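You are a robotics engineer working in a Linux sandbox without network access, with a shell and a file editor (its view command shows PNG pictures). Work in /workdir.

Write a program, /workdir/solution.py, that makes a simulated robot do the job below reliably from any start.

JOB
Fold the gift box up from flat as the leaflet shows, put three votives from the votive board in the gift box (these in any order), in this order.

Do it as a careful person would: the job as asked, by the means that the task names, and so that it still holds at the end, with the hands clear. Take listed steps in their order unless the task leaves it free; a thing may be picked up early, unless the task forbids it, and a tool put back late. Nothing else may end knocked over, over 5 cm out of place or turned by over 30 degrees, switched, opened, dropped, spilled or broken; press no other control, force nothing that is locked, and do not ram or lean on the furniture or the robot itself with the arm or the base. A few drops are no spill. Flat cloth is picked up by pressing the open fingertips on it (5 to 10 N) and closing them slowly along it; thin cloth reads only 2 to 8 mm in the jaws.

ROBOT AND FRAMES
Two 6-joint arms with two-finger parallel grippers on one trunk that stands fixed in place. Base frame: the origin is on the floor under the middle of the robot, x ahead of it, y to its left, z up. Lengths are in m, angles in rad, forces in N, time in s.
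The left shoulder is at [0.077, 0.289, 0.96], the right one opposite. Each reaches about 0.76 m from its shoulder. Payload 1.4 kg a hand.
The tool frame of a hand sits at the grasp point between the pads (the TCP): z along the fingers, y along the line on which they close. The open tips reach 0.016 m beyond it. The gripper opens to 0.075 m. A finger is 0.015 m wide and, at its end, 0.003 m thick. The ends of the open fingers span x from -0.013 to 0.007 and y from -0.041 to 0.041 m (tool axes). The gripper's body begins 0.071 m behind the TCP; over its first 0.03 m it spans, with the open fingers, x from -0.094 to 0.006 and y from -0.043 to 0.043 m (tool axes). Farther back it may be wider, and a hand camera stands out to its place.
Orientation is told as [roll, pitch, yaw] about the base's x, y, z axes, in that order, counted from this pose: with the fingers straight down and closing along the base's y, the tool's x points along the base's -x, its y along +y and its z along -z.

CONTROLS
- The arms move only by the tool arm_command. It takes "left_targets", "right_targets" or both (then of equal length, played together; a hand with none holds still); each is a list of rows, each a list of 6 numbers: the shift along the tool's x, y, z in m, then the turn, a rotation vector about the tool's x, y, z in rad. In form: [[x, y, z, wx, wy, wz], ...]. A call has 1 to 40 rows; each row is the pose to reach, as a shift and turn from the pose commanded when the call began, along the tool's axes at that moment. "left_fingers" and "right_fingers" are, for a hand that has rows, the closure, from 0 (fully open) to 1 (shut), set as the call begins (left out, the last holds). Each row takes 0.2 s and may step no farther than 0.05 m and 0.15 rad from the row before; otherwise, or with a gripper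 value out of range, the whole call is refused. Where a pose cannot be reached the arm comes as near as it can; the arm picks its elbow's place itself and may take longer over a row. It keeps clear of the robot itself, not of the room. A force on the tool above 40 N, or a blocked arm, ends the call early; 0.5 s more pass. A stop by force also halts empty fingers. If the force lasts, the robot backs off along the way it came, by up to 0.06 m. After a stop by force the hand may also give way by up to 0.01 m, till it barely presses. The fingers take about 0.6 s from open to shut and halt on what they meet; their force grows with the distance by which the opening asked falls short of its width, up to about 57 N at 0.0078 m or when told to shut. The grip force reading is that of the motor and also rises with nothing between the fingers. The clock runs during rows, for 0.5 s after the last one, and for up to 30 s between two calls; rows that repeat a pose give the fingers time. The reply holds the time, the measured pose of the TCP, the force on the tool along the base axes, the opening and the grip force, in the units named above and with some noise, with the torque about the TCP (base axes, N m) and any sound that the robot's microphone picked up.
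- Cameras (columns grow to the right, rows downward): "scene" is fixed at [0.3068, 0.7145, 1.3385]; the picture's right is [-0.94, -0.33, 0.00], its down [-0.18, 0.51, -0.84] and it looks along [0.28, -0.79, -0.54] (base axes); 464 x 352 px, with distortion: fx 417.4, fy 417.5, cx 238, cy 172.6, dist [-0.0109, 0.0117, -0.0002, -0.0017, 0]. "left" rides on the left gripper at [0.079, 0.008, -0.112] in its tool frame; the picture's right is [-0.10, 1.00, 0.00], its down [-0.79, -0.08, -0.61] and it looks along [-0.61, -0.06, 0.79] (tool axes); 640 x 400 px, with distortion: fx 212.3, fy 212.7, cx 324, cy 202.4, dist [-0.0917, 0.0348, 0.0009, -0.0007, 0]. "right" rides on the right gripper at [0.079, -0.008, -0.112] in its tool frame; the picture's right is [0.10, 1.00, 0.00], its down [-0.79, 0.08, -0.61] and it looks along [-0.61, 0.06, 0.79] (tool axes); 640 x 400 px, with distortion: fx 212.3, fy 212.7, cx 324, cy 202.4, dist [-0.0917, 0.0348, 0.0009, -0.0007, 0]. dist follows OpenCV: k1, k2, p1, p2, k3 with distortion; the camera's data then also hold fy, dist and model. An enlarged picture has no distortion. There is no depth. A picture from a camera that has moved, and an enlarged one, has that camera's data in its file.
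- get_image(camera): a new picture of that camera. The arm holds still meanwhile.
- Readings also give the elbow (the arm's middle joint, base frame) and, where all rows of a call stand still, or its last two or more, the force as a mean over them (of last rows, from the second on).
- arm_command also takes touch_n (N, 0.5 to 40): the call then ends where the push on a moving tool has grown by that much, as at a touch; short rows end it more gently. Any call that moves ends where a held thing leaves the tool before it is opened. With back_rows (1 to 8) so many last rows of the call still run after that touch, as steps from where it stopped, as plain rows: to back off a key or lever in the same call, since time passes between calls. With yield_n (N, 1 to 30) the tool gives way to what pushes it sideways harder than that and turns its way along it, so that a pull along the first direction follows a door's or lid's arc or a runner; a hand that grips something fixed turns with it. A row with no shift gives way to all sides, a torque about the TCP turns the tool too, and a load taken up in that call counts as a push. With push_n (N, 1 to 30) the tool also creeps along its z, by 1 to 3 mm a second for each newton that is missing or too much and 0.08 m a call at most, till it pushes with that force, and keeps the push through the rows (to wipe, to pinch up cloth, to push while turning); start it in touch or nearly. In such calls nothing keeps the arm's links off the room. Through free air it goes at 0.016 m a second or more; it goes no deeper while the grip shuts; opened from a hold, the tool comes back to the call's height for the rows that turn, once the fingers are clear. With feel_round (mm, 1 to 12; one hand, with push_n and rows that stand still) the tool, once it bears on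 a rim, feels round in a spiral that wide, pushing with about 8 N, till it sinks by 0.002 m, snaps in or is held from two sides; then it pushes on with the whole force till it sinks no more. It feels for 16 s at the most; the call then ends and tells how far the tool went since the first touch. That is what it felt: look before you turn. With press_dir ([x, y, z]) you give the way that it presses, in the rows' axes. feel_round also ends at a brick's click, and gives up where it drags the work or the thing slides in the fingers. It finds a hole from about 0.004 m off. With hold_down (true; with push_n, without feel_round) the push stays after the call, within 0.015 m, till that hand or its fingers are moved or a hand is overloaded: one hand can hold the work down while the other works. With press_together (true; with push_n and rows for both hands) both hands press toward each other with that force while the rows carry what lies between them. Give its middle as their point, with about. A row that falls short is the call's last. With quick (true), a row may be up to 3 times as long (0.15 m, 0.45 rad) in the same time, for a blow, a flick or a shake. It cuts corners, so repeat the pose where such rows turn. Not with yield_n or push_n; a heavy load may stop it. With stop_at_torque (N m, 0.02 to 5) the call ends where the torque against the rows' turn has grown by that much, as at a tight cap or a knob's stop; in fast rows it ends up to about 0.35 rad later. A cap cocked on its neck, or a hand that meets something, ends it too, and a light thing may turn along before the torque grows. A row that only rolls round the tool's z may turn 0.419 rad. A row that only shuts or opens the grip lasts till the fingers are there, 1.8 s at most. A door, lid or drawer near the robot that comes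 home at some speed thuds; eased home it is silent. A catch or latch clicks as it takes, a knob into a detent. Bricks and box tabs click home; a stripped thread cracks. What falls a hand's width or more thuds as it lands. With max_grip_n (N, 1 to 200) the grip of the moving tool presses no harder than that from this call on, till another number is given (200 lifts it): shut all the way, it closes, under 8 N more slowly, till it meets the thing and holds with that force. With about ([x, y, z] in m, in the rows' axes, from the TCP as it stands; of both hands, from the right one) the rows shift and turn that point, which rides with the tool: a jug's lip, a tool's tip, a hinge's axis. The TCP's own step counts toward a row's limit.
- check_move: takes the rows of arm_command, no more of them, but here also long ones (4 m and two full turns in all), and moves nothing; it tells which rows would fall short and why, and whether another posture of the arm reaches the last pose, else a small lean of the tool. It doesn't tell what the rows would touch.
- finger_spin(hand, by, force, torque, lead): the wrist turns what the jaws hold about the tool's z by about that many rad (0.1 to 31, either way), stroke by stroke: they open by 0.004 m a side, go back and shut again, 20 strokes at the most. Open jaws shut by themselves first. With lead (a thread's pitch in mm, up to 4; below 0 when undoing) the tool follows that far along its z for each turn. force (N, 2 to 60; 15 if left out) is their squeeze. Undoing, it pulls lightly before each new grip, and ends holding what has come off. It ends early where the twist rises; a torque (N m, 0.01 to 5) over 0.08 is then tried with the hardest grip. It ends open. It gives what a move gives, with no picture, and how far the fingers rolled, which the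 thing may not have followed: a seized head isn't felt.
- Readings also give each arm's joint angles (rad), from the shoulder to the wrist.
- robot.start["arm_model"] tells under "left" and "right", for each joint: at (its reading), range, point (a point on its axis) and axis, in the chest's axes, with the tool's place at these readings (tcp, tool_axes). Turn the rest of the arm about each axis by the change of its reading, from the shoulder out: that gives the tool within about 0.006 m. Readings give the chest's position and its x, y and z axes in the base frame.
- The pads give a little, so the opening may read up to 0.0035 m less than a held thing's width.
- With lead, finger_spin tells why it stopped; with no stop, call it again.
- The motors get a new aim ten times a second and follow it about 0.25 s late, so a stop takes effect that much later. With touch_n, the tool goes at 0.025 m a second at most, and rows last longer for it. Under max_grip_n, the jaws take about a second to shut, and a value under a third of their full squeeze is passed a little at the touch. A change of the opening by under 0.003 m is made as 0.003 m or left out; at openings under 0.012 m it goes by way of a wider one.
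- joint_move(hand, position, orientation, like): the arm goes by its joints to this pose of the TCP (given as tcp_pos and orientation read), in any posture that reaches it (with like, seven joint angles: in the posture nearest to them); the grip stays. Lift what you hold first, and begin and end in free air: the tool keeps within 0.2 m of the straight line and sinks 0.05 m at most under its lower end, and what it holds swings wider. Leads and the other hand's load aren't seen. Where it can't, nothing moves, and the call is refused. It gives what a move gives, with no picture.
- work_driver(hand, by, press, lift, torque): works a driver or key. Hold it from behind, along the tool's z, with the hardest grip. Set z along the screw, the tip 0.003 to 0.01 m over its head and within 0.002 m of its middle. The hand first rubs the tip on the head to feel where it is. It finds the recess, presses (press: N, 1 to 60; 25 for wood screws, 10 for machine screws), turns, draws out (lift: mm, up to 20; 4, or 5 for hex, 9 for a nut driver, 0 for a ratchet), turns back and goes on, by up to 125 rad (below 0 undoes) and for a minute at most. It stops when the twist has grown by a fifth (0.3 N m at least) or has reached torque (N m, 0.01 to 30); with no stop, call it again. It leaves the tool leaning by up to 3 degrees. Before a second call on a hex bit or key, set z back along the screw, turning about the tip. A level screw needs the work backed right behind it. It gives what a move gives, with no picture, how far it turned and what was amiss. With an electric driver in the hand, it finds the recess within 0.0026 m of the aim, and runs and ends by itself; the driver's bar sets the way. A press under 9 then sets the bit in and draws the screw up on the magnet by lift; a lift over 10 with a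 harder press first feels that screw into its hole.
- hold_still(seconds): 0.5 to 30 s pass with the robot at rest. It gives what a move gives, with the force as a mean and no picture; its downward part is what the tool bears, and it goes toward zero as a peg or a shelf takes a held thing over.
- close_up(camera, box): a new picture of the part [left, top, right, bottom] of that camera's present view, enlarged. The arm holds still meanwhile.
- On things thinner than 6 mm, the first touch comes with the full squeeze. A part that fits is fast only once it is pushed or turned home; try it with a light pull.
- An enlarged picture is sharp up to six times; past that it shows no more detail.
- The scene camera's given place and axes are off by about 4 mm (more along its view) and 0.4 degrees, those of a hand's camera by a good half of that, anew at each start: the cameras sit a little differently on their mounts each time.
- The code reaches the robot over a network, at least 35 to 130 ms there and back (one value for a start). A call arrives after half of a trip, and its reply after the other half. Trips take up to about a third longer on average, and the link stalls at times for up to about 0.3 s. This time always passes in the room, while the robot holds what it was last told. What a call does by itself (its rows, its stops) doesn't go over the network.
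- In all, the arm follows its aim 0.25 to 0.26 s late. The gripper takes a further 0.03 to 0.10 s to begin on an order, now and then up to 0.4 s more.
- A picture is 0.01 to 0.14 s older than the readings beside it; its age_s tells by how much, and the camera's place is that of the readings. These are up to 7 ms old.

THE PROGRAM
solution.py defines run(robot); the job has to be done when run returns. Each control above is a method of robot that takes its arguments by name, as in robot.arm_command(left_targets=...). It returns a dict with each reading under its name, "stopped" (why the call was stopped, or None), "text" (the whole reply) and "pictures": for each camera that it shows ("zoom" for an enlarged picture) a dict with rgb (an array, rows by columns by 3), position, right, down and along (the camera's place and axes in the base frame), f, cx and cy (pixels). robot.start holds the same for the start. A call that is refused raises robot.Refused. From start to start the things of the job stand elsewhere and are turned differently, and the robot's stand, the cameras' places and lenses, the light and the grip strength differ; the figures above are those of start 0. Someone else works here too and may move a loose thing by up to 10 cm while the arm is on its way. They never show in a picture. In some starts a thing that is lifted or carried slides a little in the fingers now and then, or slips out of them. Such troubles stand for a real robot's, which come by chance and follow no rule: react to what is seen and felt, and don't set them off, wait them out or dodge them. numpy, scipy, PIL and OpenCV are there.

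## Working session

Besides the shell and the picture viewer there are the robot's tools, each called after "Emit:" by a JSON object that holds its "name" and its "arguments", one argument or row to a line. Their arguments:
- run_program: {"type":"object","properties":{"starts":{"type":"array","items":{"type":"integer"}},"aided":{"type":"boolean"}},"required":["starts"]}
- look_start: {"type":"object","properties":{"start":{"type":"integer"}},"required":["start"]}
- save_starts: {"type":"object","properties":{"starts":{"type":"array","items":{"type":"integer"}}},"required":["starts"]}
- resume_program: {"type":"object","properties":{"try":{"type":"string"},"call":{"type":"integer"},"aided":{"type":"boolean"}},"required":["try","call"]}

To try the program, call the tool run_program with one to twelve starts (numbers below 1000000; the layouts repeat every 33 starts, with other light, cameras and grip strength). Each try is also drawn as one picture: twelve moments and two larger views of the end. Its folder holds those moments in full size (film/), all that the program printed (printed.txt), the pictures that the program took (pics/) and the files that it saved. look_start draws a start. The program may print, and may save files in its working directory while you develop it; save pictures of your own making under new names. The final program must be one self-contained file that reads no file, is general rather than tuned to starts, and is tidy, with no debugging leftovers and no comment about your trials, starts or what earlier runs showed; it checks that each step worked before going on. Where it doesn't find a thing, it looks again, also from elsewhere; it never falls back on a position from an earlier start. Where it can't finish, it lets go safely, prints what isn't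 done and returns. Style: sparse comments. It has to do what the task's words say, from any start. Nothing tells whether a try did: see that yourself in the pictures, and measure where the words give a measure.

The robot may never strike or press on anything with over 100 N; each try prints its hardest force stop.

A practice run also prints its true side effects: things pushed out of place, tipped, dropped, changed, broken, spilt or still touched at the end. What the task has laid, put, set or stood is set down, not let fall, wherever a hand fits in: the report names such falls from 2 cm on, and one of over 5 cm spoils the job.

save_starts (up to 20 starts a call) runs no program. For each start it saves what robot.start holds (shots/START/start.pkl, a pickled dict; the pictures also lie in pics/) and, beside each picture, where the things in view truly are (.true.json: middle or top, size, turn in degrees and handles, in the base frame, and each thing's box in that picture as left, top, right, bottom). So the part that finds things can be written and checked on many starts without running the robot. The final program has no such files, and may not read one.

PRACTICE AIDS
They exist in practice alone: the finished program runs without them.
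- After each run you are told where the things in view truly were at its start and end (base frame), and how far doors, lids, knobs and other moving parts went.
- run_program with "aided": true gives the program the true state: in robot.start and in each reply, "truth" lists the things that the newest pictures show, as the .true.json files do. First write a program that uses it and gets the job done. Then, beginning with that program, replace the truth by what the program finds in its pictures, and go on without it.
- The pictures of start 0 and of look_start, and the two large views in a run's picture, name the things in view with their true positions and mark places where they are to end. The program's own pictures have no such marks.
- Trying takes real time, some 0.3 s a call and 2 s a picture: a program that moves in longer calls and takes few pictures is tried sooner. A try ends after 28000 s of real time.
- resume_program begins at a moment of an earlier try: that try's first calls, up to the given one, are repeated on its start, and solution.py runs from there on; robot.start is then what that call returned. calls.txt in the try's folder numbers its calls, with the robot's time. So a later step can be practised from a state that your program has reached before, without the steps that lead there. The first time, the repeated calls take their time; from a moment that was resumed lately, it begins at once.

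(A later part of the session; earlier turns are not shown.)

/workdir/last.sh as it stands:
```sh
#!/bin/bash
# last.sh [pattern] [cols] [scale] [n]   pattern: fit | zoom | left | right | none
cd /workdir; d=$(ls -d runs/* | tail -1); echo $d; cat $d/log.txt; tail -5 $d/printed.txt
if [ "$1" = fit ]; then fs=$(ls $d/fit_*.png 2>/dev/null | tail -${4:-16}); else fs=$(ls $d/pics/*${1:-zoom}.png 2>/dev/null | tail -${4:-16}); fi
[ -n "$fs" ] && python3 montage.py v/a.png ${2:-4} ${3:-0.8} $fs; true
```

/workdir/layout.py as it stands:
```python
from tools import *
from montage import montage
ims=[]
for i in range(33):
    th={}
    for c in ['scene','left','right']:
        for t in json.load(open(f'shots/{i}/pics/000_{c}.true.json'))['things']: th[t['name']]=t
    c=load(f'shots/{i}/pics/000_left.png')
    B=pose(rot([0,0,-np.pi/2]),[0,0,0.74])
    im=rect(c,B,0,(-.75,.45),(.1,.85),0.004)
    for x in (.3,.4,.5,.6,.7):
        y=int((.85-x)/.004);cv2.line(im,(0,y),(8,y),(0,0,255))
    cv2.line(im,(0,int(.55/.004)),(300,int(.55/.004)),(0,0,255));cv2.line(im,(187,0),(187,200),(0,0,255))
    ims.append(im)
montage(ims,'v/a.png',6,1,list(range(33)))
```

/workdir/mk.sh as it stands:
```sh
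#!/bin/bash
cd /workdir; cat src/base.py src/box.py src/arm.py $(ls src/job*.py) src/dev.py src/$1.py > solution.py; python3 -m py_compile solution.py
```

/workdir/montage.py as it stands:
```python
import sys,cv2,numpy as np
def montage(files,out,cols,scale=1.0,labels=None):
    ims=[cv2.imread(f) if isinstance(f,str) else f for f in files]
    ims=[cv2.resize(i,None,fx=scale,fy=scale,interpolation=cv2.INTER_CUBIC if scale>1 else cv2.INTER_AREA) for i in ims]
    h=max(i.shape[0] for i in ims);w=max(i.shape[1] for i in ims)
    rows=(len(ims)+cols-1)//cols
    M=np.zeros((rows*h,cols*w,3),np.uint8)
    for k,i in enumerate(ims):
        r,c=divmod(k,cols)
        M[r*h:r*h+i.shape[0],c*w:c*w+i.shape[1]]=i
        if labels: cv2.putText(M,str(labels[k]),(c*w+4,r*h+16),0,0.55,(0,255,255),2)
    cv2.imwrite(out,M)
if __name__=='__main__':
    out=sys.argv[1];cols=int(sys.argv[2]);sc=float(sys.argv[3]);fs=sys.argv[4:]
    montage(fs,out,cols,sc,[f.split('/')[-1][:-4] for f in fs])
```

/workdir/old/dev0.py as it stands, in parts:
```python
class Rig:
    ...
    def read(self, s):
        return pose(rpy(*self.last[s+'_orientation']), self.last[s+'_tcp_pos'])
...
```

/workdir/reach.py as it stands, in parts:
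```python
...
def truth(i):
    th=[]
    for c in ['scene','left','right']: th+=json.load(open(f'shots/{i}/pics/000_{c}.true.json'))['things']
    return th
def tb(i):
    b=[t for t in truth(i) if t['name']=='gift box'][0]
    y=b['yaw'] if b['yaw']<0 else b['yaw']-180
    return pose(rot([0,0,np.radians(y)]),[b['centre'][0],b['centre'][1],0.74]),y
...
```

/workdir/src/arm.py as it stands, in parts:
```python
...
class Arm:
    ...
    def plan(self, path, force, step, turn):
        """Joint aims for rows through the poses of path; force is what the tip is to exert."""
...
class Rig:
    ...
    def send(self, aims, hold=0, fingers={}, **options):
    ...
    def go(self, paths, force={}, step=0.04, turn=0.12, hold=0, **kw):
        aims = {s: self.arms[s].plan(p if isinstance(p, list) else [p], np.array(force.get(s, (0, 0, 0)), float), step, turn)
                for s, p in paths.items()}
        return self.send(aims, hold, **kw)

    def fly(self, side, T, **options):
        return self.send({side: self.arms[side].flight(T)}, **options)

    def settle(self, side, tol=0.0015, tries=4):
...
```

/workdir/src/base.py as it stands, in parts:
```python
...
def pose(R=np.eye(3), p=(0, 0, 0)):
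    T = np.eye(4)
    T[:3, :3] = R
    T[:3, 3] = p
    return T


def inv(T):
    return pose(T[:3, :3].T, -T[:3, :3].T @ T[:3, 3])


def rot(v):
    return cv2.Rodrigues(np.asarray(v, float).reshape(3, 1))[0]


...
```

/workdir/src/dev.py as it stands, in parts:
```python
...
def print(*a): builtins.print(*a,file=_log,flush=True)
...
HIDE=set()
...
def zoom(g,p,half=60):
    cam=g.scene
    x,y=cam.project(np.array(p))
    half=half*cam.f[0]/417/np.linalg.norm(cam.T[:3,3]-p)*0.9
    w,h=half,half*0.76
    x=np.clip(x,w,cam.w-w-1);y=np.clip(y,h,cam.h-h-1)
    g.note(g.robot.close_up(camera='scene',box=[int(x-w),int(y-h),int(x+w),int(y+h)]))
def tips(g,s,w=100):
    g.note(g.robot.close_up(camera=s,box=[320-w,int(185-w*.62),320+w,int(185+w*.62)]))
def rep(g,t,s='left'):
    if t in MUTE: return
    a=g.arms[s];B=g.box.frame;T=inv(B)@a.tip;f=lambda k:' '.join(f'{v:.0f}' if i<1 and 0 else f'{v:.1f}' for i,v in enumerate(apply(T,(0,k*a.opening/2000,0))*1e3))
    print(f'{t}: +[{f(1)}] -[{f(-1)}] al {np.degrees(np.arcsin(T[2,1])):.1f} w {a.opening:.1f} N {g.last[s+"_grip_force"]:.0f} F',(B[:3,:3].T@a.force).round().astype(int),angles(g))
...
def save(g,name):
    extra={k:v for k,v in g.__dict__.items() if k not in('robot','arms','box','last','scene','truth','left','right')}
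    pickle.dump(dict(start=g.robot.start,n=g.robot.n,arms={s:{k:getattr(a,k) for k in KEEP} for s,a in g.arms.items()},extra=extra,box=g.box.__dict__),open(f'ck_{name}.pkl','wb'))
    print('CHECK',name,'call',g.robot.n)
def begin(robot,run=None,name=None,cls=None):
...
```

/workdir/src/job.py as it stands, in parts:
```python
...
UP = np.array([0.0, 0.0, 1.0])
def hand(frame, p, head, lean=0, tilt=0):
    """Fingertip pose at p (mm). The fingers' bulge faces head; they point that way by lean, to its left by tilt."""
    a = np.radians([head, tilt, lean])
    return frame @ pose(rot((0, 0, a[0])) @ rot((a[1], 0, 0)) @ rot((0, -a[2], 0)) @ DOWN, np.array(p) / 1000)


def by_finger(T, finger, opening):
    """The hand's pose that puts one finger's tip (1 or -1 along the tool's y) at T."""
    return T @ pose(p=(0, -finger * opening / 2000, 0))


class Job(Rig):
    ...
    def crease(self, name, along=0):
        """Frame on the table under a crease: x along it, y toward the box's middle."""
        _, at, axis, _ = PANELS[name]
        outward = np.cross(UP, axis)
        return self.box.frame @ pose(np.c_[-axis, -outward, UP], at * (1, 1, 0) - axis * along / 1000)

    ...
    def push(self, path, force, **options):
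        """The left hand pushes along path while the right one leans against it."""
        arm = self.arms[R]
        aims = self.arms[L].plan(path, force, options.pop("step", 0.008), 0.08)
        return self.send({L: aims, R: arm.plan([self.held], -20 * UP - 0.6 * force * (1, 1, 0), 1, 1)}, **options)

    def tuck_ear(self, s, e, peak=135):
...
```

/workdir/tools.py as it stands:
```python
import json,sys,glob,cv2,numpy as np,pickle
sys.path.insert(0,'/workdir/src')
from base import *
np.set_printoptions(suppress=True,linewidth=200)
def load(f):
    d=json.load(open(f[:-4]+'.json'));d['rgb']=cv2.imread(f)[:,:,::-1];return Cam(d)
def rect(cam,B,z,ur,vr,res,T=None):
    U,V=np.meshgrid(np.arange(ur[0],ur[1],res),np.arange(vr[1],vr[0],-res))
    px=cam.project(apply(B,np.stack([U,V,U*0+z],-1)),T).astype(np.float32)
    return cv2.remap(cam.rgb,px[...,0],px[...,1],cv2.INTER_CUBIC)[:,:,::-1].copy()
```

View /workdir/v/a.png

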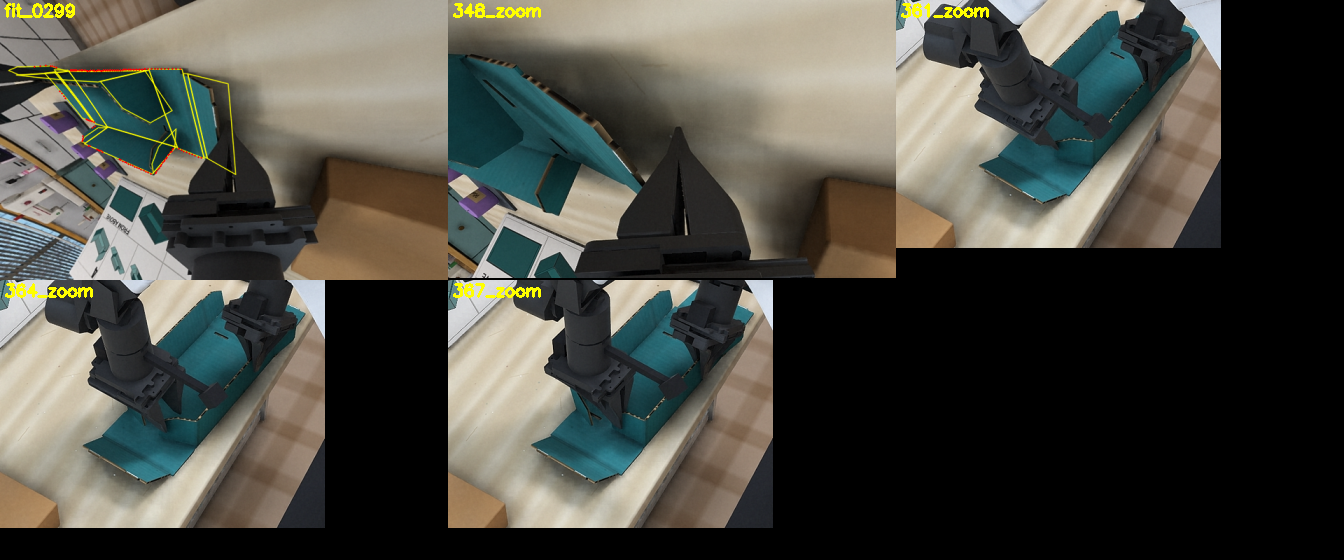

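```bash
cd /workdir; cat > lay2.py <<'E'
from reach import *
for i in range(33):
    th={}
    for t in truth(i): th.setdefault(t['name'],[]); (th[t['name']].append(t) if not any(np.allclose(t.get('centre',t.get('top')),s.get('centre',s.get('top'))) for s in th[t['name']]) else 0)
    if i==0:
        for k,v in th.items():
            if not k.startswith('gift box '): print(k,{a:b for a,b in v[0].items() if a not in('name','box')})
    B,y=tb(i);c=B[:2,3]
    f=lambda n:' '.join(f"({t['centre'][0]:.2f},{t['centre'][1]:.2f},{t['yaw']:.0f})" for t in th.get(n,[]))
    print(i,c.round(2),y,'mail',f('mailing box'),'board',f('votive board'),len(th.get('votive',[])),[k for k in th if not k.startswith(('gift box','votive','mailing'))])
E
python3 lay2.py
```

```text
gift box {'centre': [0.524, 0.099, 0.741], 'size': [0.206, 0.113, 0.003], 'yaw': -117.0, 'tilt': 0, 'foot_top_z': [0.74, 0.743]}
votive {'centre': [0.525, -0.219, 0.769], 'size': [0.046, 0.046, 0.046], 'yaw': -80.0, 'tilt': 0, 'foot_top_z': [0.746, 0.792]}
votive board {'centre': [0.611, -0.204, 0.743], 'size': [0.09, 0.26, 0.006], 'yaw': -80.0, 'tilt': 0, 'foot_top_z': [0.74, 0.746]}
0 [0.52 0.1 ] -117.0 mail  board (0.61,-0.20,-80) 3 []
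1 [0.45 0.14] -74.0 mail  board  3 []
2 [0.39 0.19] -65.0 mail  board (0.36,-0.19,-4) 3 []
3 [0.45 0.12] -102.0 mail  board (0.45,-0.17,99) 3 []
4 [0.42 0.12] -110.0 mail  board  3 []
5 [0.5 0.3] -98.0 mail  board  3 []
6 [0.52 0.26] -68.0 mail  board  3 []
7 [0.5  0.25] -104.0 mail  board  3 []
8 [0.49 0.16] -59.0 mail  board  3 []
9 [0.53 0.2 ] -86.0 mail  board  3 []
10 [0.51 0.08] -71.0 mail  board  3 []
11 [0.47 0.25] -111.0 mail  board  3 []
12 [0.44 0.19] -88.0 mail  board  3 []
13 [0.46 0.24] -81.0 mail  board (0.48,-0.06,-96) 3 []
14 [0.5  0.07] -88.0 mail  board  3 []
15 [0.49 0.19] -62.0 mail  board (0.51,-0.18,-131) 3 []
16 [0.5  0.13] -63.0 mail  board  3 []
17 [0.44 0.12] -111.0 mail  board  3 []
18 [0.53 0.19] -69.0 mail  board (0.57,-0.19,-157) 3 []
19 [0.47 0.12] -100.0 mail  board  3 []
20 [0.42 0.12] -105.0 mail  board (0.56,-0.22,-96) 3 []
21 [0.49 0.06] -88.0 mail  board  3 []
22 [0.5  0.07] -107.0 mail  board (0.50,-0.24,96) 3 []
23 [0.43 0.02] -105.0 mail  board (0.43,-0.26,-85) 3 []
24 [0.38 0.12] -118.0 mail  board (0.42,-0.19,81) 3 []
25 [0.47 0.14] -114.0 mail  board  3 []
26 [0.46 0.02] -56.0 mail  board (0.54,-0.29,-78) 3 []
27 [0.37 0.21] -72.0 mail  board  3 []
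28 [0.52 0.17] -58.0 mail  board (0.61,-0.12,-81) 3 []
29 [0.5  0.16] -84.0 mail  board  3 []
30 [0.42 0.19] -118.0 mail  board  3 []
31 [0.5  0.14] -76.0 mail  board (0.56,-0.17,-92) 3 []
32 [0.44 0.15] -109.0 mail  board  3 []
```

```bash
cd /workdir; python3 layout.py; cat tools.py | head -40; python3 - <<'E'
import sys;sys.path.insert(0,'/workdir')
from reach import *
for i in range(33):
    v=sorted({tuple(t['centre'][:2]) for t in truth(i) if t['name']=='votive'})
    print(i,tb(i)[0][:2,3].round(2),v)
E
```

```text
import json,sys,glob,cv2,numpy as np,pickle
sys.path.insert(0,'/workdir/src')
from base import *
np.set_printoptions(suppress=True,linewidth=200)
def load(f):
    d=json.load(open(f[:-4]+'.json'));d['rgb']=cv2.imread(f)[:,:,::-1];return Cam(d)
def rect(cam,B,z,ur,vr,res,T=None):
    U,V=np.meshgrid(np.arange(ur[0],ur[1],res),np.arange(vr[1],vr[0],-res))
    px=cam.project(apply(B,np.stack([U,V,U*0+z],-1)),T).astype(np.float32)
    return cv2.remap(cam.rgb,px[...,0],px[...,1],cv2.INTER_CUBIC)[:,:,::-1].copy()
0 [0.52 0.1 ] [(0.525, -0.219), (0.611, -0.204), (0.696, -0.188)]
1 [0.45 0.14] [(0.434, -0.206), (0.521, -0.197), (0.607, -0.187)]
2 [0.39 0.19] [(0.353, -0.275), (0.359, -0.188), (0.365, -0.101)]
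3 [0.45 0.12] [(0.363, -0.186), (0.449, -0.172), (0.535, -0.159)]
4 [0.42 0.12] [(0.454, -0.265), (0.538, -0.241), (0.622, -0.217)]
5 [0.5 0.3] [(0.585, 0.003), (0.589, -0.084), (0.593, -0.171)]
6 [0.52 0.26] [(0.445, -0.065), (0.492, -0.139), (0.539, -0.212)]
7 [0.5  0.25] [(0.458, -0.212), (0.481, -0.129), (0.504, -0.045)]
8 [0.49 0.16] [(0.474, -0.136), (0.561, -0.132), (0.648, -0.128)]
9 [0.53 0.2 ] [(0.533, -0.112), (0.567, -0.192), (0.602, -0.272)]
10 [0.51 0.08] [(0.432, -0.194), (0.519, -0.189), (0.606, -0.185)]
11 [0.47 0.25] [(0.34, -0.085), (0.427, -0.09), (0.513, -0.094)]
12 [0.44 0.19] [(0.404, -0.104), (0.491, -0.101), (0.578, -0.098)]
13 [0.46 0.24] [(0.393, -0.052), (0.479, -0.062), (0.565, -0.071)]
14 [0.5  0.07] [(0.427, -0.282), (0.513, -0.293), (0.599, -0.304)]
15 [0.49 0.19] [(0.446, -0.124), (0.512, -0.181), (0.577, -0.238)]
16 [0.5  0.13] [(0.5, -0.241), (0.587, -0.243), (0.674, -0.245)]
17 [0.44 0.12] [(0.402, -0.168), (0.478, -0.209), (0.555, -0.251)]
18 [0.53 0.19] [(0.541, -0.114), (0.575, -0.194), (0.609, -0.274)]
19 [0.47 0.12] [(0.451, -0.17), (0.537, -0.179), (0.624, -0.188)]
20 [0.42 0.12] [(0.478, -0.207), (0.564, -0.216), (0.651, -0.225)]
21 [0.49 0.06] [(0.445, -0.266), (0.53, -0.248), (0.615, -0.23)]
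22 [0.5  0.07] [(0.414, -0.252), (0.501, -0.244), (0.587, -0.235)]
23 [0.43 0.02] [(0.347, -0.266), (0.434, -0.258), (0.521, -0.251)]
24 [0.38 0.12] [(0.339, -0.179), (0.425, -0.192), (0.511, -0.206)]
25 [0.47 0.14] [(0.337, -0.118), (0.424, -0.125), (0.51, -0.131)]
26 [0.46 0.02] [(0.453, -0.307), (0.538, -0.289), (0.623, -0.27)]
27 [0.37 0.21] [(0.364, -0.141), (0.449, -0.157), (0.535, -0.173)]
28 [0.52 0.17] [(0.528, -0.137), (0.614, -0.123), (0.7, -0.109)]
29 [0.5  0.16] [(0.478, -0.196), (0.545, -0.14), (0.612, -0.084)]
30 [0.42 0.19] [(0.391, -0.147), (0.475, -0.126), (0.56, -0.106)]
31 [0.5  0.14] [(0.476, -0.165), (0.563, -0.167), (0.65, -0.17)]
32 [0.44 0.15] [(0.449, -0.114), (0.496, -0.187), (0.543, -0.26)]
```

View /workdir/v/a.png

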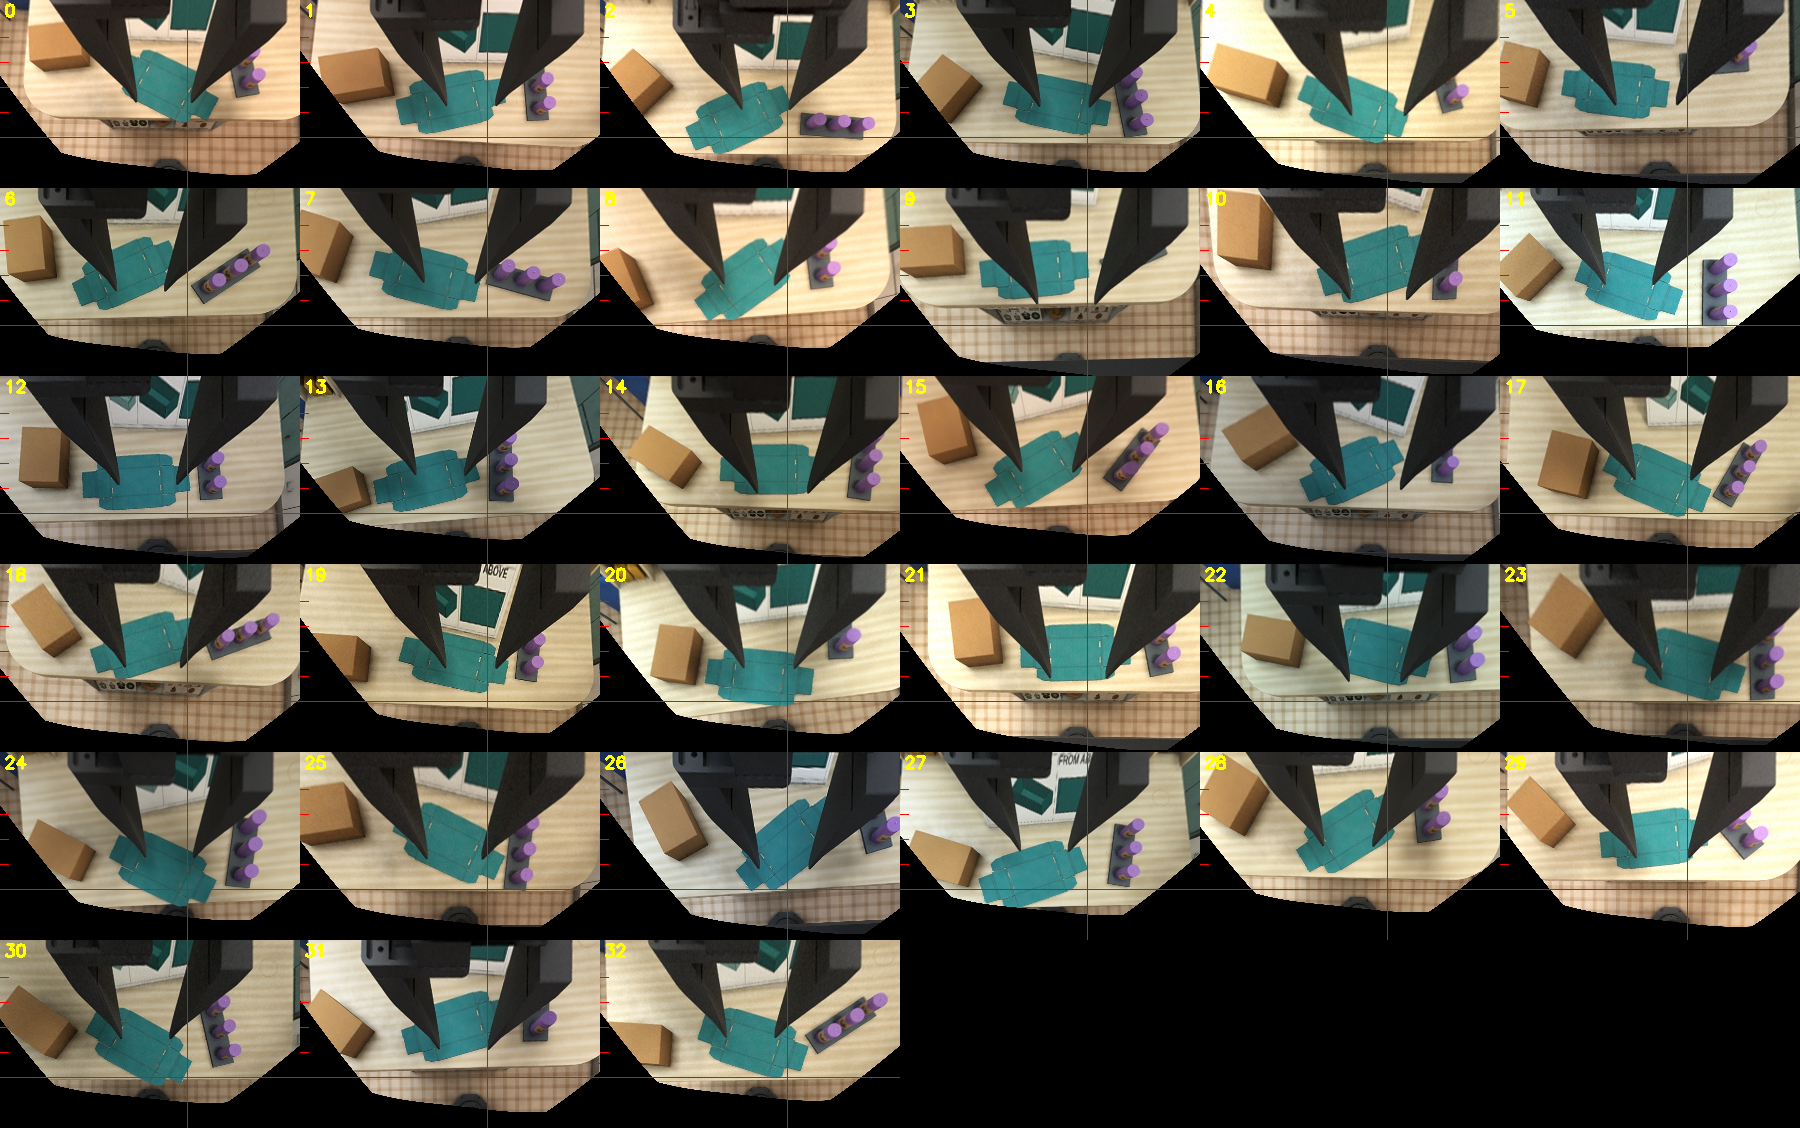

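```bash
cd /workdir; cat > src/e28.py <<'E'
def run(robot):
    g=begin(robot,'058','ears');robot=g.robot;HIDE.update(["rbe","rfe"])
    name=('outer',-1);K=g.crease(name,8);arm=g.arms[L];box=g.box;ra=g.arms[R]
    def at(r,z,gam,w,f=-1): return by_finger(hand(K,(0,-r,z),180,0,-gam),f,w)
    def F(i,d): return K[:3,1]*i-UP*d
    def d(a): return np.array([np.cos(np.radians(a)),np.sin(np.radians(a))])
    def spot(c1,c2,c3,rho): return (0,1.4)+53.1*d(c1)+6.9*d(c1+c2)+rho*d(c1+c2+c3)+2*d(c1+c2+c3-90)
    B=g.box.frame;P=B@pose(p=(0.045,0,0))
    g.go({L:at(140,70,30,0)});g.go({L:at(130,60,30,70,1)},fingers={L:70},max_grip_n=200)
    up=pose(p=(0,0,0.033))@P@pose(rot((0,np.radians(4),0)))@inv(P)@g.held
    g.go({R:g.held})
    g.go({R:up},step=0.012);g.settle(R,0.003,2);rep(g,'lifted',R)
    g.go({L:[at(122,25,30,70,1),at(110,5,30,70,1),at(98,5,30,70,1)]},step=0.01);g.settle(L);rep(g,'under')
    tips(g,L,200)
    g.go({R:g.held},step=0.008);rep(g,'down',R)
    g.send({R: [q for share in (0.25, 0.5, 0.75, 1) for q in g.arms[R].plan([g.held], share * -20 * UP, 1, 1)]}); rep(g,'held',R);rep(g,'landed')
    tips(g,L,200)
    save(g,'under')
    for r,z in((92,22),(83,38),(71,54),(56,67),(40,75),(20,81),(-4,83)):
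        g.push([at(r,z,30,70,1)],F(0.5,-1));rep(g,f'{r:.0f},{z:.0f}')
    for c in((90,45,12),(87,80,12),(85,100,14)):
        r,z=spot(*c,24);f=3.5*d(sum(c)+90)
        g.push([at(r,z,25,70,1)],F(-min(f[0],0),-f[1]));rep(g,f'{c} {r:.0f},{z:.0f}')
    g.go({L:[at(-20,85,25,70,1),at(20,110,25,70,1),at(70,115,20,70,1)]},step=.02);rep(g,'off')
    zoom(g,K[:3,3]+(0,0,.05),100)
    save(g,'bent')
E
./mk.sh e28
```

```text
(no output)
```

Emit:
{"name": "resume_program", "arguments": {
  "try": "058_start12",
  "call": 286,
  "aided": true
}}

```text
start 12: the program ran to its end; ended at 447 s after 26 calls; force stops 0; side effects: fair box front is still touched; picture: runs/061_start12/film.png
truly, at the start (base frame, m): gift box middle [0.442, 0.194, 0.741], turned -88.0 degrees; votive middle [0.404, -0.104, 0.769], turned -88.0 degrees; gift box inside top [0.446, 0.194, 0.743], turned -88.0 degrees; votive middle [0.578, -0.098, 0.769], turned -88.0 degrees; votive middle [0.491, -0.101, 0.769], turned -88.0 degrees; gift box front wall middle [0.359, 0.191, 0.741], turned to -0.0 degrees (shut 90.0, open 0.0); gift box right front ear middle [0.365, 0.066, 0.741], turned to -0.0 degrees (shut 90.0, open 0.0); gift box left front ear middle [0.355, 0.315, 0.741], turned to -0.0 degrees (shut 90.0, open 0.0); gift box right outer wall middle [0.447, 0.064, 0.741], turned to 0.0 degrees (shut 90.0, open 0.0); gift box right wall top middle [0.449, 0.034, 0.741], turned to -0.0 degrees (shut 90.0, open 0.0); gift box left outer wall middle [0.436, 0.324, 0.741], turned to 0.0 degrees (shut 90.0, open 0.0); gift box right inner wall middle [0.45, 0.005, 0.741], turned to -0.0 degrees (shut 90.0, open 0.0); gift box left wall top middle [0.435,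 0.354, 0.741], turned to -0.0 degrees (shut 90.0, open 0.0); gift box back wall middle [0.525, 0.198, 0.741], turned to -0.0 degrees (shut 90.0, open 0.0); gift box left inner wall middle [0.434, 0.383, 0.741], turned to -0.0 degrees (shut 90.0, open 0.0); gift box right back ear middle [0.529, 0.073, 0.741], turned to -0.0 degrees (shut 90.0, open 0.0)
truly, at the end (base frame, m): gift box middle [0.381, 0.186, 0.742], turned -96.0 degrees; votive middle [0.404, -0.104, 0.769], turned -88.0 degrees; gift box inside top [0.385, 0.186, 0.743], turned -96.0 degrees; votive middle [0.578, -0.098, 0.769], turned -88.0 degrees; votive middle [0.491, -0.101, 0.769], turned -88.0 degrees; gift box front wall middle [0.325, 0.192, 0.768], turned to 89.3 degrees (shut 90.0, open 0.0); gift box right front ear middle [0.308, 0.068, 0.767], turned to -8.7 degrees (shut 90.0, open 0.0); gift box right outer wall middle [0.368, 0.057, 0.742], turned to 0.9 degrees (shut 90.0, open 0.0); gift box right wall top middle [0.365, 0.027, 0.742], turned to 0.1 degrees (shut 90.0, open 0.0); gift box left front ear middle [0.358, 0.298, 0.767], turned to 67.6 degrees (shut 90.0, open 0.0); gift box left back ear middle [0.433, 0.292, 0.771], turned to 65.4 degrees (shut 90.0, open 0.0); gift box back wall middle [0.444, 0.18, 0.767], turned to 76.1 degrees (shut 90.0, open 0.0); gift box left inner wall middle [0.4, 0.37, 0.757], turned to -0.9 degrees (shut 90.0, open 0.0); gift box right back ear middle [0.432, 0.056, 0.766], turned to -3.0 degrees (shut 90.0, open 0.0); gift box left wall top middle [0.397, 0.345, 0.743], turned to 29.5 degrees (shut 90.0, open 0.0); gift box left outer wall middle [0.394, 0.315, 0.742], turned to 0.0 degrees (shut 90.0, open 0.0)
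truly, parts that move: gift box front wall turns from 90 (shut) to 0 (open) degrees: -0 at the start, -0 to 90.1 on the way, 89.3 at the end; gift box right front ear turns from 90 (shut) to 0 (open) degrees: -0 at the start, -8.8 to -0 on the way, -8.7 at the end; gift box left front ear turns from 90 (shut) to 0 (open) degrees: -0 at the start, -0 to 69 on the way, 67.6 at the end; gift box right outer wall turns from 90 (shut) to 0 (open) degrees: 0 at the start, 0 to 1.3 on the way, 0.9 at the end; gift box right wall top turns from 90 (shut) to 0 (open) degrees: -0 at the start, -0 to 0.1 on the way, 0.1 at the end; gift box left outer wall turns from 90 (shut) to 0 (open) degrees: 0 at the start, 0 to 11.8 on the way, 0 at the end; gift box right inner wall turns from 90 (shut) to 0 (open) degrees: -0 at the start, -0 to -0 on the way, 0 at the end; gift box left wall top turns from 90 (shut) to 0 (open) degrees: -0 at the start, -0 to 55.5 on the way, 29.5 at the end
```

```bash
cd /workdir; ./last.sh zoom 3 0.7 6 | sed 's/box 0.379 0.189 -96//'
```

```text
runs/061_start12
lifted: +[46.5 -60.7 50.2] -[46.5 -58.3 50.2] al 0.6 w 2.4 N 33 F [ 1  0 -2] bw=76 fw=78 lbe=65 lfe=68 row=1 box 0.375 0.189 -95 t13
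under: +[-202.1 -7.7 4.3] -[-140.9 -7.2 39.4] al -29.9 w 70.6 N 0 F [-1 -1 -1] bw=76 fw=78 lbe=65 lfe=68 low=1 row=1 box 0.376 0.189 -96 t13
down: +[45.5 -59.9 21.3] -[45.4 -57.5 21.3] al -0.1 w 2.4 N 33 F [ 4 -2  1] bw=76 fw=88 lbe=65 lfe=68 liw=4 low=9 lwt=5 row=1 box 0.381 0.187 -96 t1
held: +[50.6 -63.2 13.2] -[50.5 -60.8 13.2] al 0.6 w 2.4 N 32 F [ 2 -1 20] bw=76 fw=90 lbe=65 lfe=68 liw=4 low=8 lwt=5 box 0.381 0.186 -96
landed: +[-201.2 -6.5 5.7] -[-140.0 -6.3 40.8] al -29.9 w 70.6 N 0 F [ 0  0 -1] bw=76 fw=90 lbe=65 lfe=68 liw=4 low=8 lwt=5 box 0.381 0.186 -96
CHECK under call 300
92,22: +[-196.3 -7.1 17.8] -[-135.0 -7.0 52.8] al -29.8 w 70.6 N 1 F [-3  4 -2] bw=76 fw=90 lbe=65 lfe=68 liw=9 low=9 lwt=11 box 0.381 0.186 -96
83,38: +[-188.5 -7.4 32.5] -[-127.1 -7.4 67.4] al -29.7 w 70.6 N 1 F [-2  3 -2] bw=76 fw=89 lbe=65 lfe=68 liw=13 low=11 lwt=18 box 0.381 0.186 -96
71,54: +[-177.0 -8.4 47.9] -[-115.6 -8.5 82.7] al -29.5 w 70.6 N 1 F [-4  4 -2] bw=76 fw=89 lbe=65 lfe=69 liw=13 low=12 lwt=35 box 0.381 0.186 -96
56,67: +[-164.0 -8.4 61.9] -[-102.4 -8.4 96.3] al -29.2 w 70.6 N 1 F [-2  3 -3] bw=76 fw=89 lbe=65 lfe=69 liw=13 low=12 lwt=56 box 0.381 0.186 -96
40,75: +[-140.5 -7.4 73.4] -[-79.9 -7.0 109.0] al -30.4 w 70.3 N 0 F [-1  3  0] bw=76 fw=89 lbe=65 lfe=68 lwt=30 box 0.381 0.186 -96
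20,81: +[-120.1 -10.5 80.4] -[-59.7 -9.7 116.3] al -30.8 w 70.3 N 0 F [-2  3  0] bw=76 fw=89 lbe=65 lfe=68 lwt=30 box 0.381 0.186 -96
-4,83: +[-96.1 -10.3 82.1] -[-35.8 -9.4 118.1] al -30.9 w 70.3 N 0 F [-1  3 -1] bw=76 fw=89 lbe=65 lfe=68 lwt=30 box 0.381 0.186 -96
(90, 45, 12) -24,74: +[-73.4 -10.0 66.7] -[-10.1 -10.1 97.2] al -25.7 w 70.3 N 0 F [-1  3 -2] bw=76 fw=89 lbe=65 lfe=68 lwt=30 box 0.381 0.186 -96
(87, 80, 12) -28,58: +[-79.6 -8.9 52.2] -[-15.2 -9.2 80.4] al -23.7 w 70.3 N 0 F [0 0 0] bw=76 fw=89 lbe=65 lfe=68 lwt=30 box 0.381 0.186 -96
(85, 100, 14) -26,48: +[-81.8 -8.5 40.5] -[-17.4 -9.1 68.7] al -23.6 w 70.3 N 0 F [ 0 -1  1] bw=76 fw=89 lbe=65 lfe=68 lwt=30 box 0.381 0.186 -96
off: +[-173.2 -10.8 115.7] -[-107.1 -10.8 139.8] al -20.0 w 70.3 N 0 F [ 2 -2  0] bw=76 fw=89 lbe=65 lfe=68 lwt=30 box 0.381 0.186 -96
CHECK bent call 312
```

View /workdir/v/a.png

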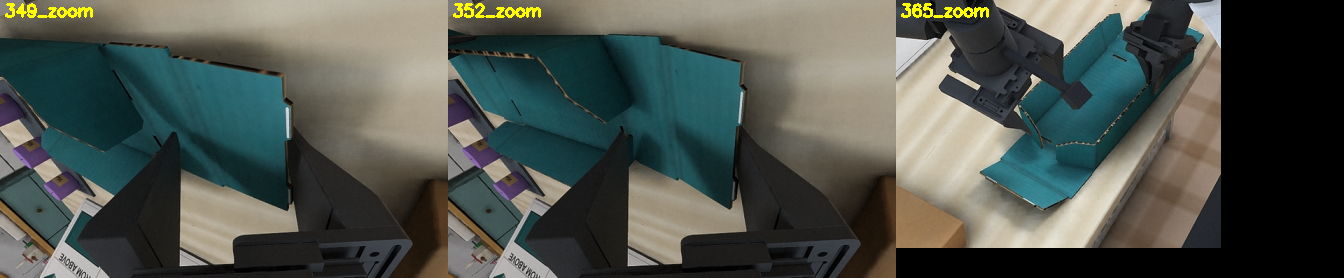

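```bash
cd /workdir; python3 - <<'E'
s=open('src/e28.py').read()
s=s.replace("    g.go({L:at(140,70,30,0)});g.go({L:at(130,60,30,70,1)},fingers={L:70},max_grip_n=200)\n","""    g.go({L:at(120,80,25,0)})
    for s in(-1,1): g.tuck_ear(s,-1,140)
    g.fly(L,at(130,65,30,70,1),fingers={L:70},max_grip_n=200)
""")
s=s.replace("    tips(g,L,200)\n","").replace("((92,22),(83,38),(71,54),(56,67),(40,75),(20,81),(-4,83))","((95,22),(87,38),(73,53),(56,65),(38,74),(18,80),(-5,81))")
s=s.replace("    save(g,'bent')\n","""    save(g,'bent')
    for c,gam,w in(((45,45,-12),20,44),((60,60,5),20,44),((75,80,10),20,44),((85,100,14),20,44),((85,98,35),15,38),((87,95,55),10,30)):
        r,z=spot(*c,24);f=3.5*d(sum(c)+90)*(c[0]>70)
        g.push([at(r,z,gam,w)],F(-min(f[0],0),-f[1]),fingers={L:w},max_grip_n=200);rep(g,f'{c} {r:.0f},{z:.0f}')
    zoom(g,K[:3,3]+(0,0,.05),100)
    save(g,'over')
    for w,gam,N in((18,5,15),(10,0,35)):
        g.push([at(2-w,22,gam,w)],F(1,4),fingers={L:w-8},max_grip_n=N,hold=4);rep(g,f'w{w}')
    zoom(g,K[:3,3]+(0,0,.05),100)
    save(g,'shut')
""").replace("at(70,115,20,70,1)]","at(120,100,20,70,1)]")
open('src/e28.py','w').write(s)
E
./mk.sh e28
```

```text
(no output)
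```

Emit:
{"name": "resume_program", "arguments": {
  "try": "058_start12",
  "call": 286,
  "aided": true
}}

```text
start 12: the program ran to its end; ended at 484 s after 45 calls; force stops 0; side effects: fair box front is still touched; fair box left front ear is still touched; fair box left side is still touched; fair box left inner is still touched; picture: runs/062_start12/film.png
truly, at the start (base frame, m): gift box middle [0.442, 0.194, 0.741], turned -88.0 degrees; votive middle [0.404, -0.104, 0.769], turned -88.0 degrees; gift box inside top [0.446, 0.194, 0.743], turned -88.0 degrees; votive middle [0.578, -0.098, 0.769], turned -88.0 degrees; votive middle [0.491, -0.101, 0.769], turned -88.0 degrees; gift box front wall middle [0.359, 0.191, 0.741], turned to -0.0 degrees (shut 90.0, open 0.0); gift box right front ear middle [0.365, 0.066, 0.741], turned to -0.0 degrees (shut 90.0, open 0.0); gift box left front ear middle [0.355, 0.315, 0.741], turned to -0.0 degrees (shut 90.0, open 0.0); gift box right outer wall middle [0.447, 0.064, 0.741], turned to 0.0 degrees (shut 90.0, open 0.0); gift box right wall top middle [0.449, 0.034, 0.741], turned to -0.0 degrees (shut 90.0, open 0.0); gift box left outer wall middle [0.436, 0.324, 0.741], turned to 0.0 degrees (shut 90.0, open 0.0); gift box right inner wall middle [0.45, 0.005, 0.741], turned to -0.0 degrees (shut 90.0, open 0.0); gift box left wall top middle [0.435, 0.354, 0.741], turned to -0.0 degrees (shut 90.0, open 0.0); gift box back wall middle [0.525, 0.198, 0.741], turned to -0.0 degrees (shut 90.0, open 0.0); gift box left inner wall middle [0.434, 0.383, 0.741], turned to -0.0 degrees (shut 90.0, open 0.0); gift box right back ear middle [0.529, 0.073, 0.741], turned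 to -0.0 degrees (shut 90.0, open 0.0)
truly, at the end (base frame, m): gift box middle [0.379, 0.186, 0.742], turned -96.0 degrees; votive middle [0.404, -0.104, 0.769], turned -88.0 degrees; gift box inside top [0.383, 0.186, 0.743], turned -96.0 degrees; votive middle [0.578, -0.098, 0.769], turned -88.0 degrees; votive middle [0.491, -0.101, 0.769], turned -88.0 degrees; gift box left wall top middle [0.39, 0.289, 0.798], turned to -1.8 degrees (shut 90.0, open 0.0); gift box left outer wall middle [0.39, 0.289, 0.768], turned to 90.3 degrees (shut 90.0, open 0.0); gift box left inner wall middle [0.39, 0.291, 0.827], turned to -3.4 degrees (shut 90.0, open 0.0); gift box left front ear middle [0.358, 0.289, 0.767], turned to 89.6 degrees (shut 90.0, open 0.0); gift box left back ear middle [0.43, 0.282, 0.773], turned to 89.8 degrees (shut 90.0, open 0.0); gift box front wall middle [0.323, 0.192, 0.768], turned to 89.8 degrees (shut 90.0, open 0.0); gift box right front ear middle [0.307, 0.069, 0.767], turned to -8.7 degrees (shut 90.0, open 0.0); gift box right outer wall middle [0.366, 0.057, 0.742], turned to 0.7 degrees (shut 90.0, open 0.0); gift box right wall top middle [0.363, 0.027, 0.742], turned to 0.0 degrees (shut 90.0, open 0.0); gift box back wall middle [0.444, 0.18, 0.767], turned to 71.1 degrees (shut 90.0, open 0.0); gift box right back ear middle [0.432, 0.056, 0.765], turned to -2.9 degrees (shut 90.0, open 0.0)
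truly, parts that move: gift box front wall turns from 90 (shut) to 0 (open) degrees: -0 at the start, -0 to 90.2 on the way, 89.8 at the end; gift box right front ear turns from 90 (shut) to 0 (open) degrees: -0 at the start, -8.8 to -0 on the way, -8.7 at the end; gift box left front ear turns from 90 (shut) to 0 (open) degrees: -0 at the start, -0 to 172 on the way, 89.6 at the end; gift box right outer wall turns from 90 (shut) to 0 (open) degrees: 0 at the start, 0 to 0.8 on the way, 0.7 at the end; gift box right wall top turns from 90 (shut) to 0 (open) degrees: -0 at the start, -0 to -0 on the way, 0 at the end; gift box left outer wall turns from 90 (shut) to 0 (open) degrees: 0 at the start, -0.1 to 90.9 on the way, 90.3 at the end; gift box right inner wall turns from 90 (shut) to 0 (open) degrees: -0 at the start, -0 to -0 on the way, -0 at the end; gift box left wall top turns from 90 (shut) to 0 (open) degrees: -0 at the start, -4.3 to 15 on the way, -1.8 at the end
```

```bash
cd /workdir; ./last.sh zoom 3 0.7 6 | sed 's/box 0.3.. 0.18. -96//'
```

```text
runs/062_start12
ear90: +[-101.1 -25.7 25.5] -[-101.1 -25.7 25.5] al 0.6 w 0.0 N 34 F [-2  1  0] bw=76 fw=90 lbe=66 lfe=101 
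ear140: +[-68.2 -52.7 23.1] -[-68.2 -52.7 23.1] al 4.4 w 0.0 N 35 F [-3  2 -1] bw=76 fw=90 lbe=66 lfe=172 
ear90: +[-99.5 19.2 21.7] -[-99.5 19.2 21.7] al 1.2 w 0.0 N 34 F [-2  2 -1] bw=76 fw=90 lbe=104 lfe=88 
ear140: +[-74.2 45.8 25.1] -[-74.2 45.8 25.1] al -3.2 w 0.0 N 34 F [ 0 -2  0] bw=71 fw=90 lbe=160 lfe=88 
lifted: +[47.1 -61.3 49.0] -[47.1 -58.9 49.0] al 0.4 w 2.4 N 33 F [ 0  0 -2] bw=71 fw=78 lbe=81 lfe=88 box 0.374 0.188 -95 t12
under: +[-202.2 -6.3 4.9] -[-140.8 -6.4 39.8] al -29.6 w 70.6 N 0 F [-2  1 -1] bw=71 fw=78 lbe=81 lfe=88 low=1  t13
down: +[46.0 -61.6 20.6] -[46.0 -59.2 20.6] al 0.1 w 2.4 N 33 F [ 4 -2  0] bw=71 fw=90 lbe=81 lfe=88 liw=4 low=9 lwt=5  t1
held: +[50.9 -63.9 13.2] -[50.9 -61.5 13.2] al 0.6 w 2.4 N 33 F [ 1 -1 18] bw=71 fw=90 lbe=81 lfe=88 liw=4 low=8 lwt=5 
landed: +[-201.2 -8.5 6.7] -[-140.0 -8.3 41.9] al -29.9 w 70.6 N 0 F [-1 -1 -1] bw=71 fw=90 lbe=81 lfe=88 liw=4 low=8 lwt=5 
CHECK under call 309
95,22: +[-197.9 -8.4 19.6] -[-136.9 -7.7 55.1] al -30.2 w 70.6 N 1 F [-2  1 -2] bw=71 fw=90 lbe=81 lfe=88 liw=6 low=13 lwt=7 
87,38: +[-191.3 -8.9 34.6] -[-130.1 -8.4 69.9] al -29.9 w 70.6 N 1 F [-4  1 -1] bw=71 fw=90 lbe=81 lfe=88 liw=8 low=18 lwt=9 
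73,53: +[-179.7 -9.0 51.0] -[-118.3 -8.4 85.8] al -29.6 w 70.6 N 0 F [-3  2  0] bw=71 fw=90 lbe=81 lfe=88 liw=9 low=28 lwt=10 
56,65: +[-162.9 -9.3 62.3] -[-101.4 -8.7 97.0] al -29.4 w 70.6 N 1 F [-3  3 -1] bw=71 fw=90 lbe=81 lfe=88 liw=9 low=39 lwt=10 
38,74: +[-146.2 -9.0 71.5] -[-84.4 -8.7 105.6] al -28.9 w 70.6 N 0 F [-3  2  0] bw=71 fw=90 lbe=81 lfe=88 liw=6 low=53 lwt=8 
18,80: +[-124.9 -9.0 78.3] -[-63.3 -8.7 112.8] al -29.2 w 70.6 N 0 F [-2  2  0] bw=71 fw=90 lbe=81 lfe=88 liw=5 low=70 lwt=7 
-5,81: +[-99.9 -9.0 79.8] -[-38.6 -8.7 114.8] al -29.7 w 70.6 N 0 F [-2  3  0] bw=71 fw=90 lbe=89 lfe=89 liw=5 low=88 lwt=6 
(90, 45, 12) -24,74: +[-93.4 -8.3 70.7] -[-27.8 -8.5 97.5] al -22.2 w 70.8 N 2 F [-5  2  4] bw=71 fw=90 lbe=92 lfe=97 liw=9 low=91 lwt=15 
(87, 80, 12) -28,58: +[-98.8 -6.8 59.5] -[-32.5 -6.7 83.7] al -20.1 w 70.6 N 1 F [-5  1  9] bw=71 fw=90 lbe=91 lfe=99 liw=1 low=91 lwt=5 
(85, 100, 14) -26,48: +[-99.2 -6.7 59.0] -[-32.9 -6.6 83.3] al -20.1 w 70.6 N 0 F [-5  0 14] bw=71 fw=90 lbe=91 lfe=99 liw=1 low=91 lwt=5 
off: +[-223.7 -10.0 99.8] -[-157.6 -9.4 123.7] al -19.9 w 70.3 N 0 F [ 1 -3  0] bw=71 fw=90 lbe=82 lfe=88 liw=1 low=49 lwt=2 
CHECK bent call 321
(45, 45, -12) 44,69: +[-189.0 -9.4 55.4] -[-147.2 -9.3 70.6] al -20.0 w 44.4 N 0 F [0 0 1] bw=71 fw=90 lbe=82 lfe=88 liw=1 low=49 lwt=2 
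(60, 60, 5) 11,74: +[-156.1 -9.6 55.1] -[-114.4 -9.4 70.2] al -19.8 w 44.4 N 0 F [-2  2 -1] bw=71 fw=90 lbe=82 lfe=88 liw=1 low=51 lwt=2 
(75, 80, 10) -15,64: +[-129.1 -10.1 40.4] -[-87.3 -10.0 55.4] al -19.7 w 44.4 N 0 F [-1  2 -2] bw=71 fw=90 lbe=82 lfe=88 liw=1 low=61 lwt=2 
(85, 100, 14) -26,48: +[-122.5 -6.3 27.3] -[-80.7 -6.5 42.1] al -19.4 w 44.4 N 0 F [-2  1  4] bw=71 fw=90 lbe=82 lfe=88 liw=1 low=62 lwt=2 
(85, 98, 35) -22,41: +[-123.1 -5.1 28.0] -[-85.7 -5.2 37.3] al -14.0 w 38.6 N 0 F [-2  2  2] bw=71 fw=90 lbe=82 lfe=88 liw=3 low=63 lwt=4 
(87, 95, 55) -19,35: +[-119.5 -5.1 30.2] -[-90.3 -5.1 34.8] al -9.0 w 29.5 N 1 F [-3  1  3] bw=71 fw=90 lbe=82 lfe=88 liw=4 low=68 lwt=5 
CHECK over call 328
w18: +[-103.3 -5.2 32.7] -[-94.4 -5.2 33.4] al -4.1 w 8.9 N 5 F [-2  0 13] bw=71 fw=90 lbe=89 lfe=89 liw=-5 low=89 lwt=-4 
w10: +[-101.6 -4.8 33.4] -[-96.8 -4.7 33.4] al -0.4 w 4.8 N 27 F [-1  4 11] bw=71 fw=90 lbe=90 lfe=90 liw=-3 low=90 lwt=-2 
CHECK shut call 331
```

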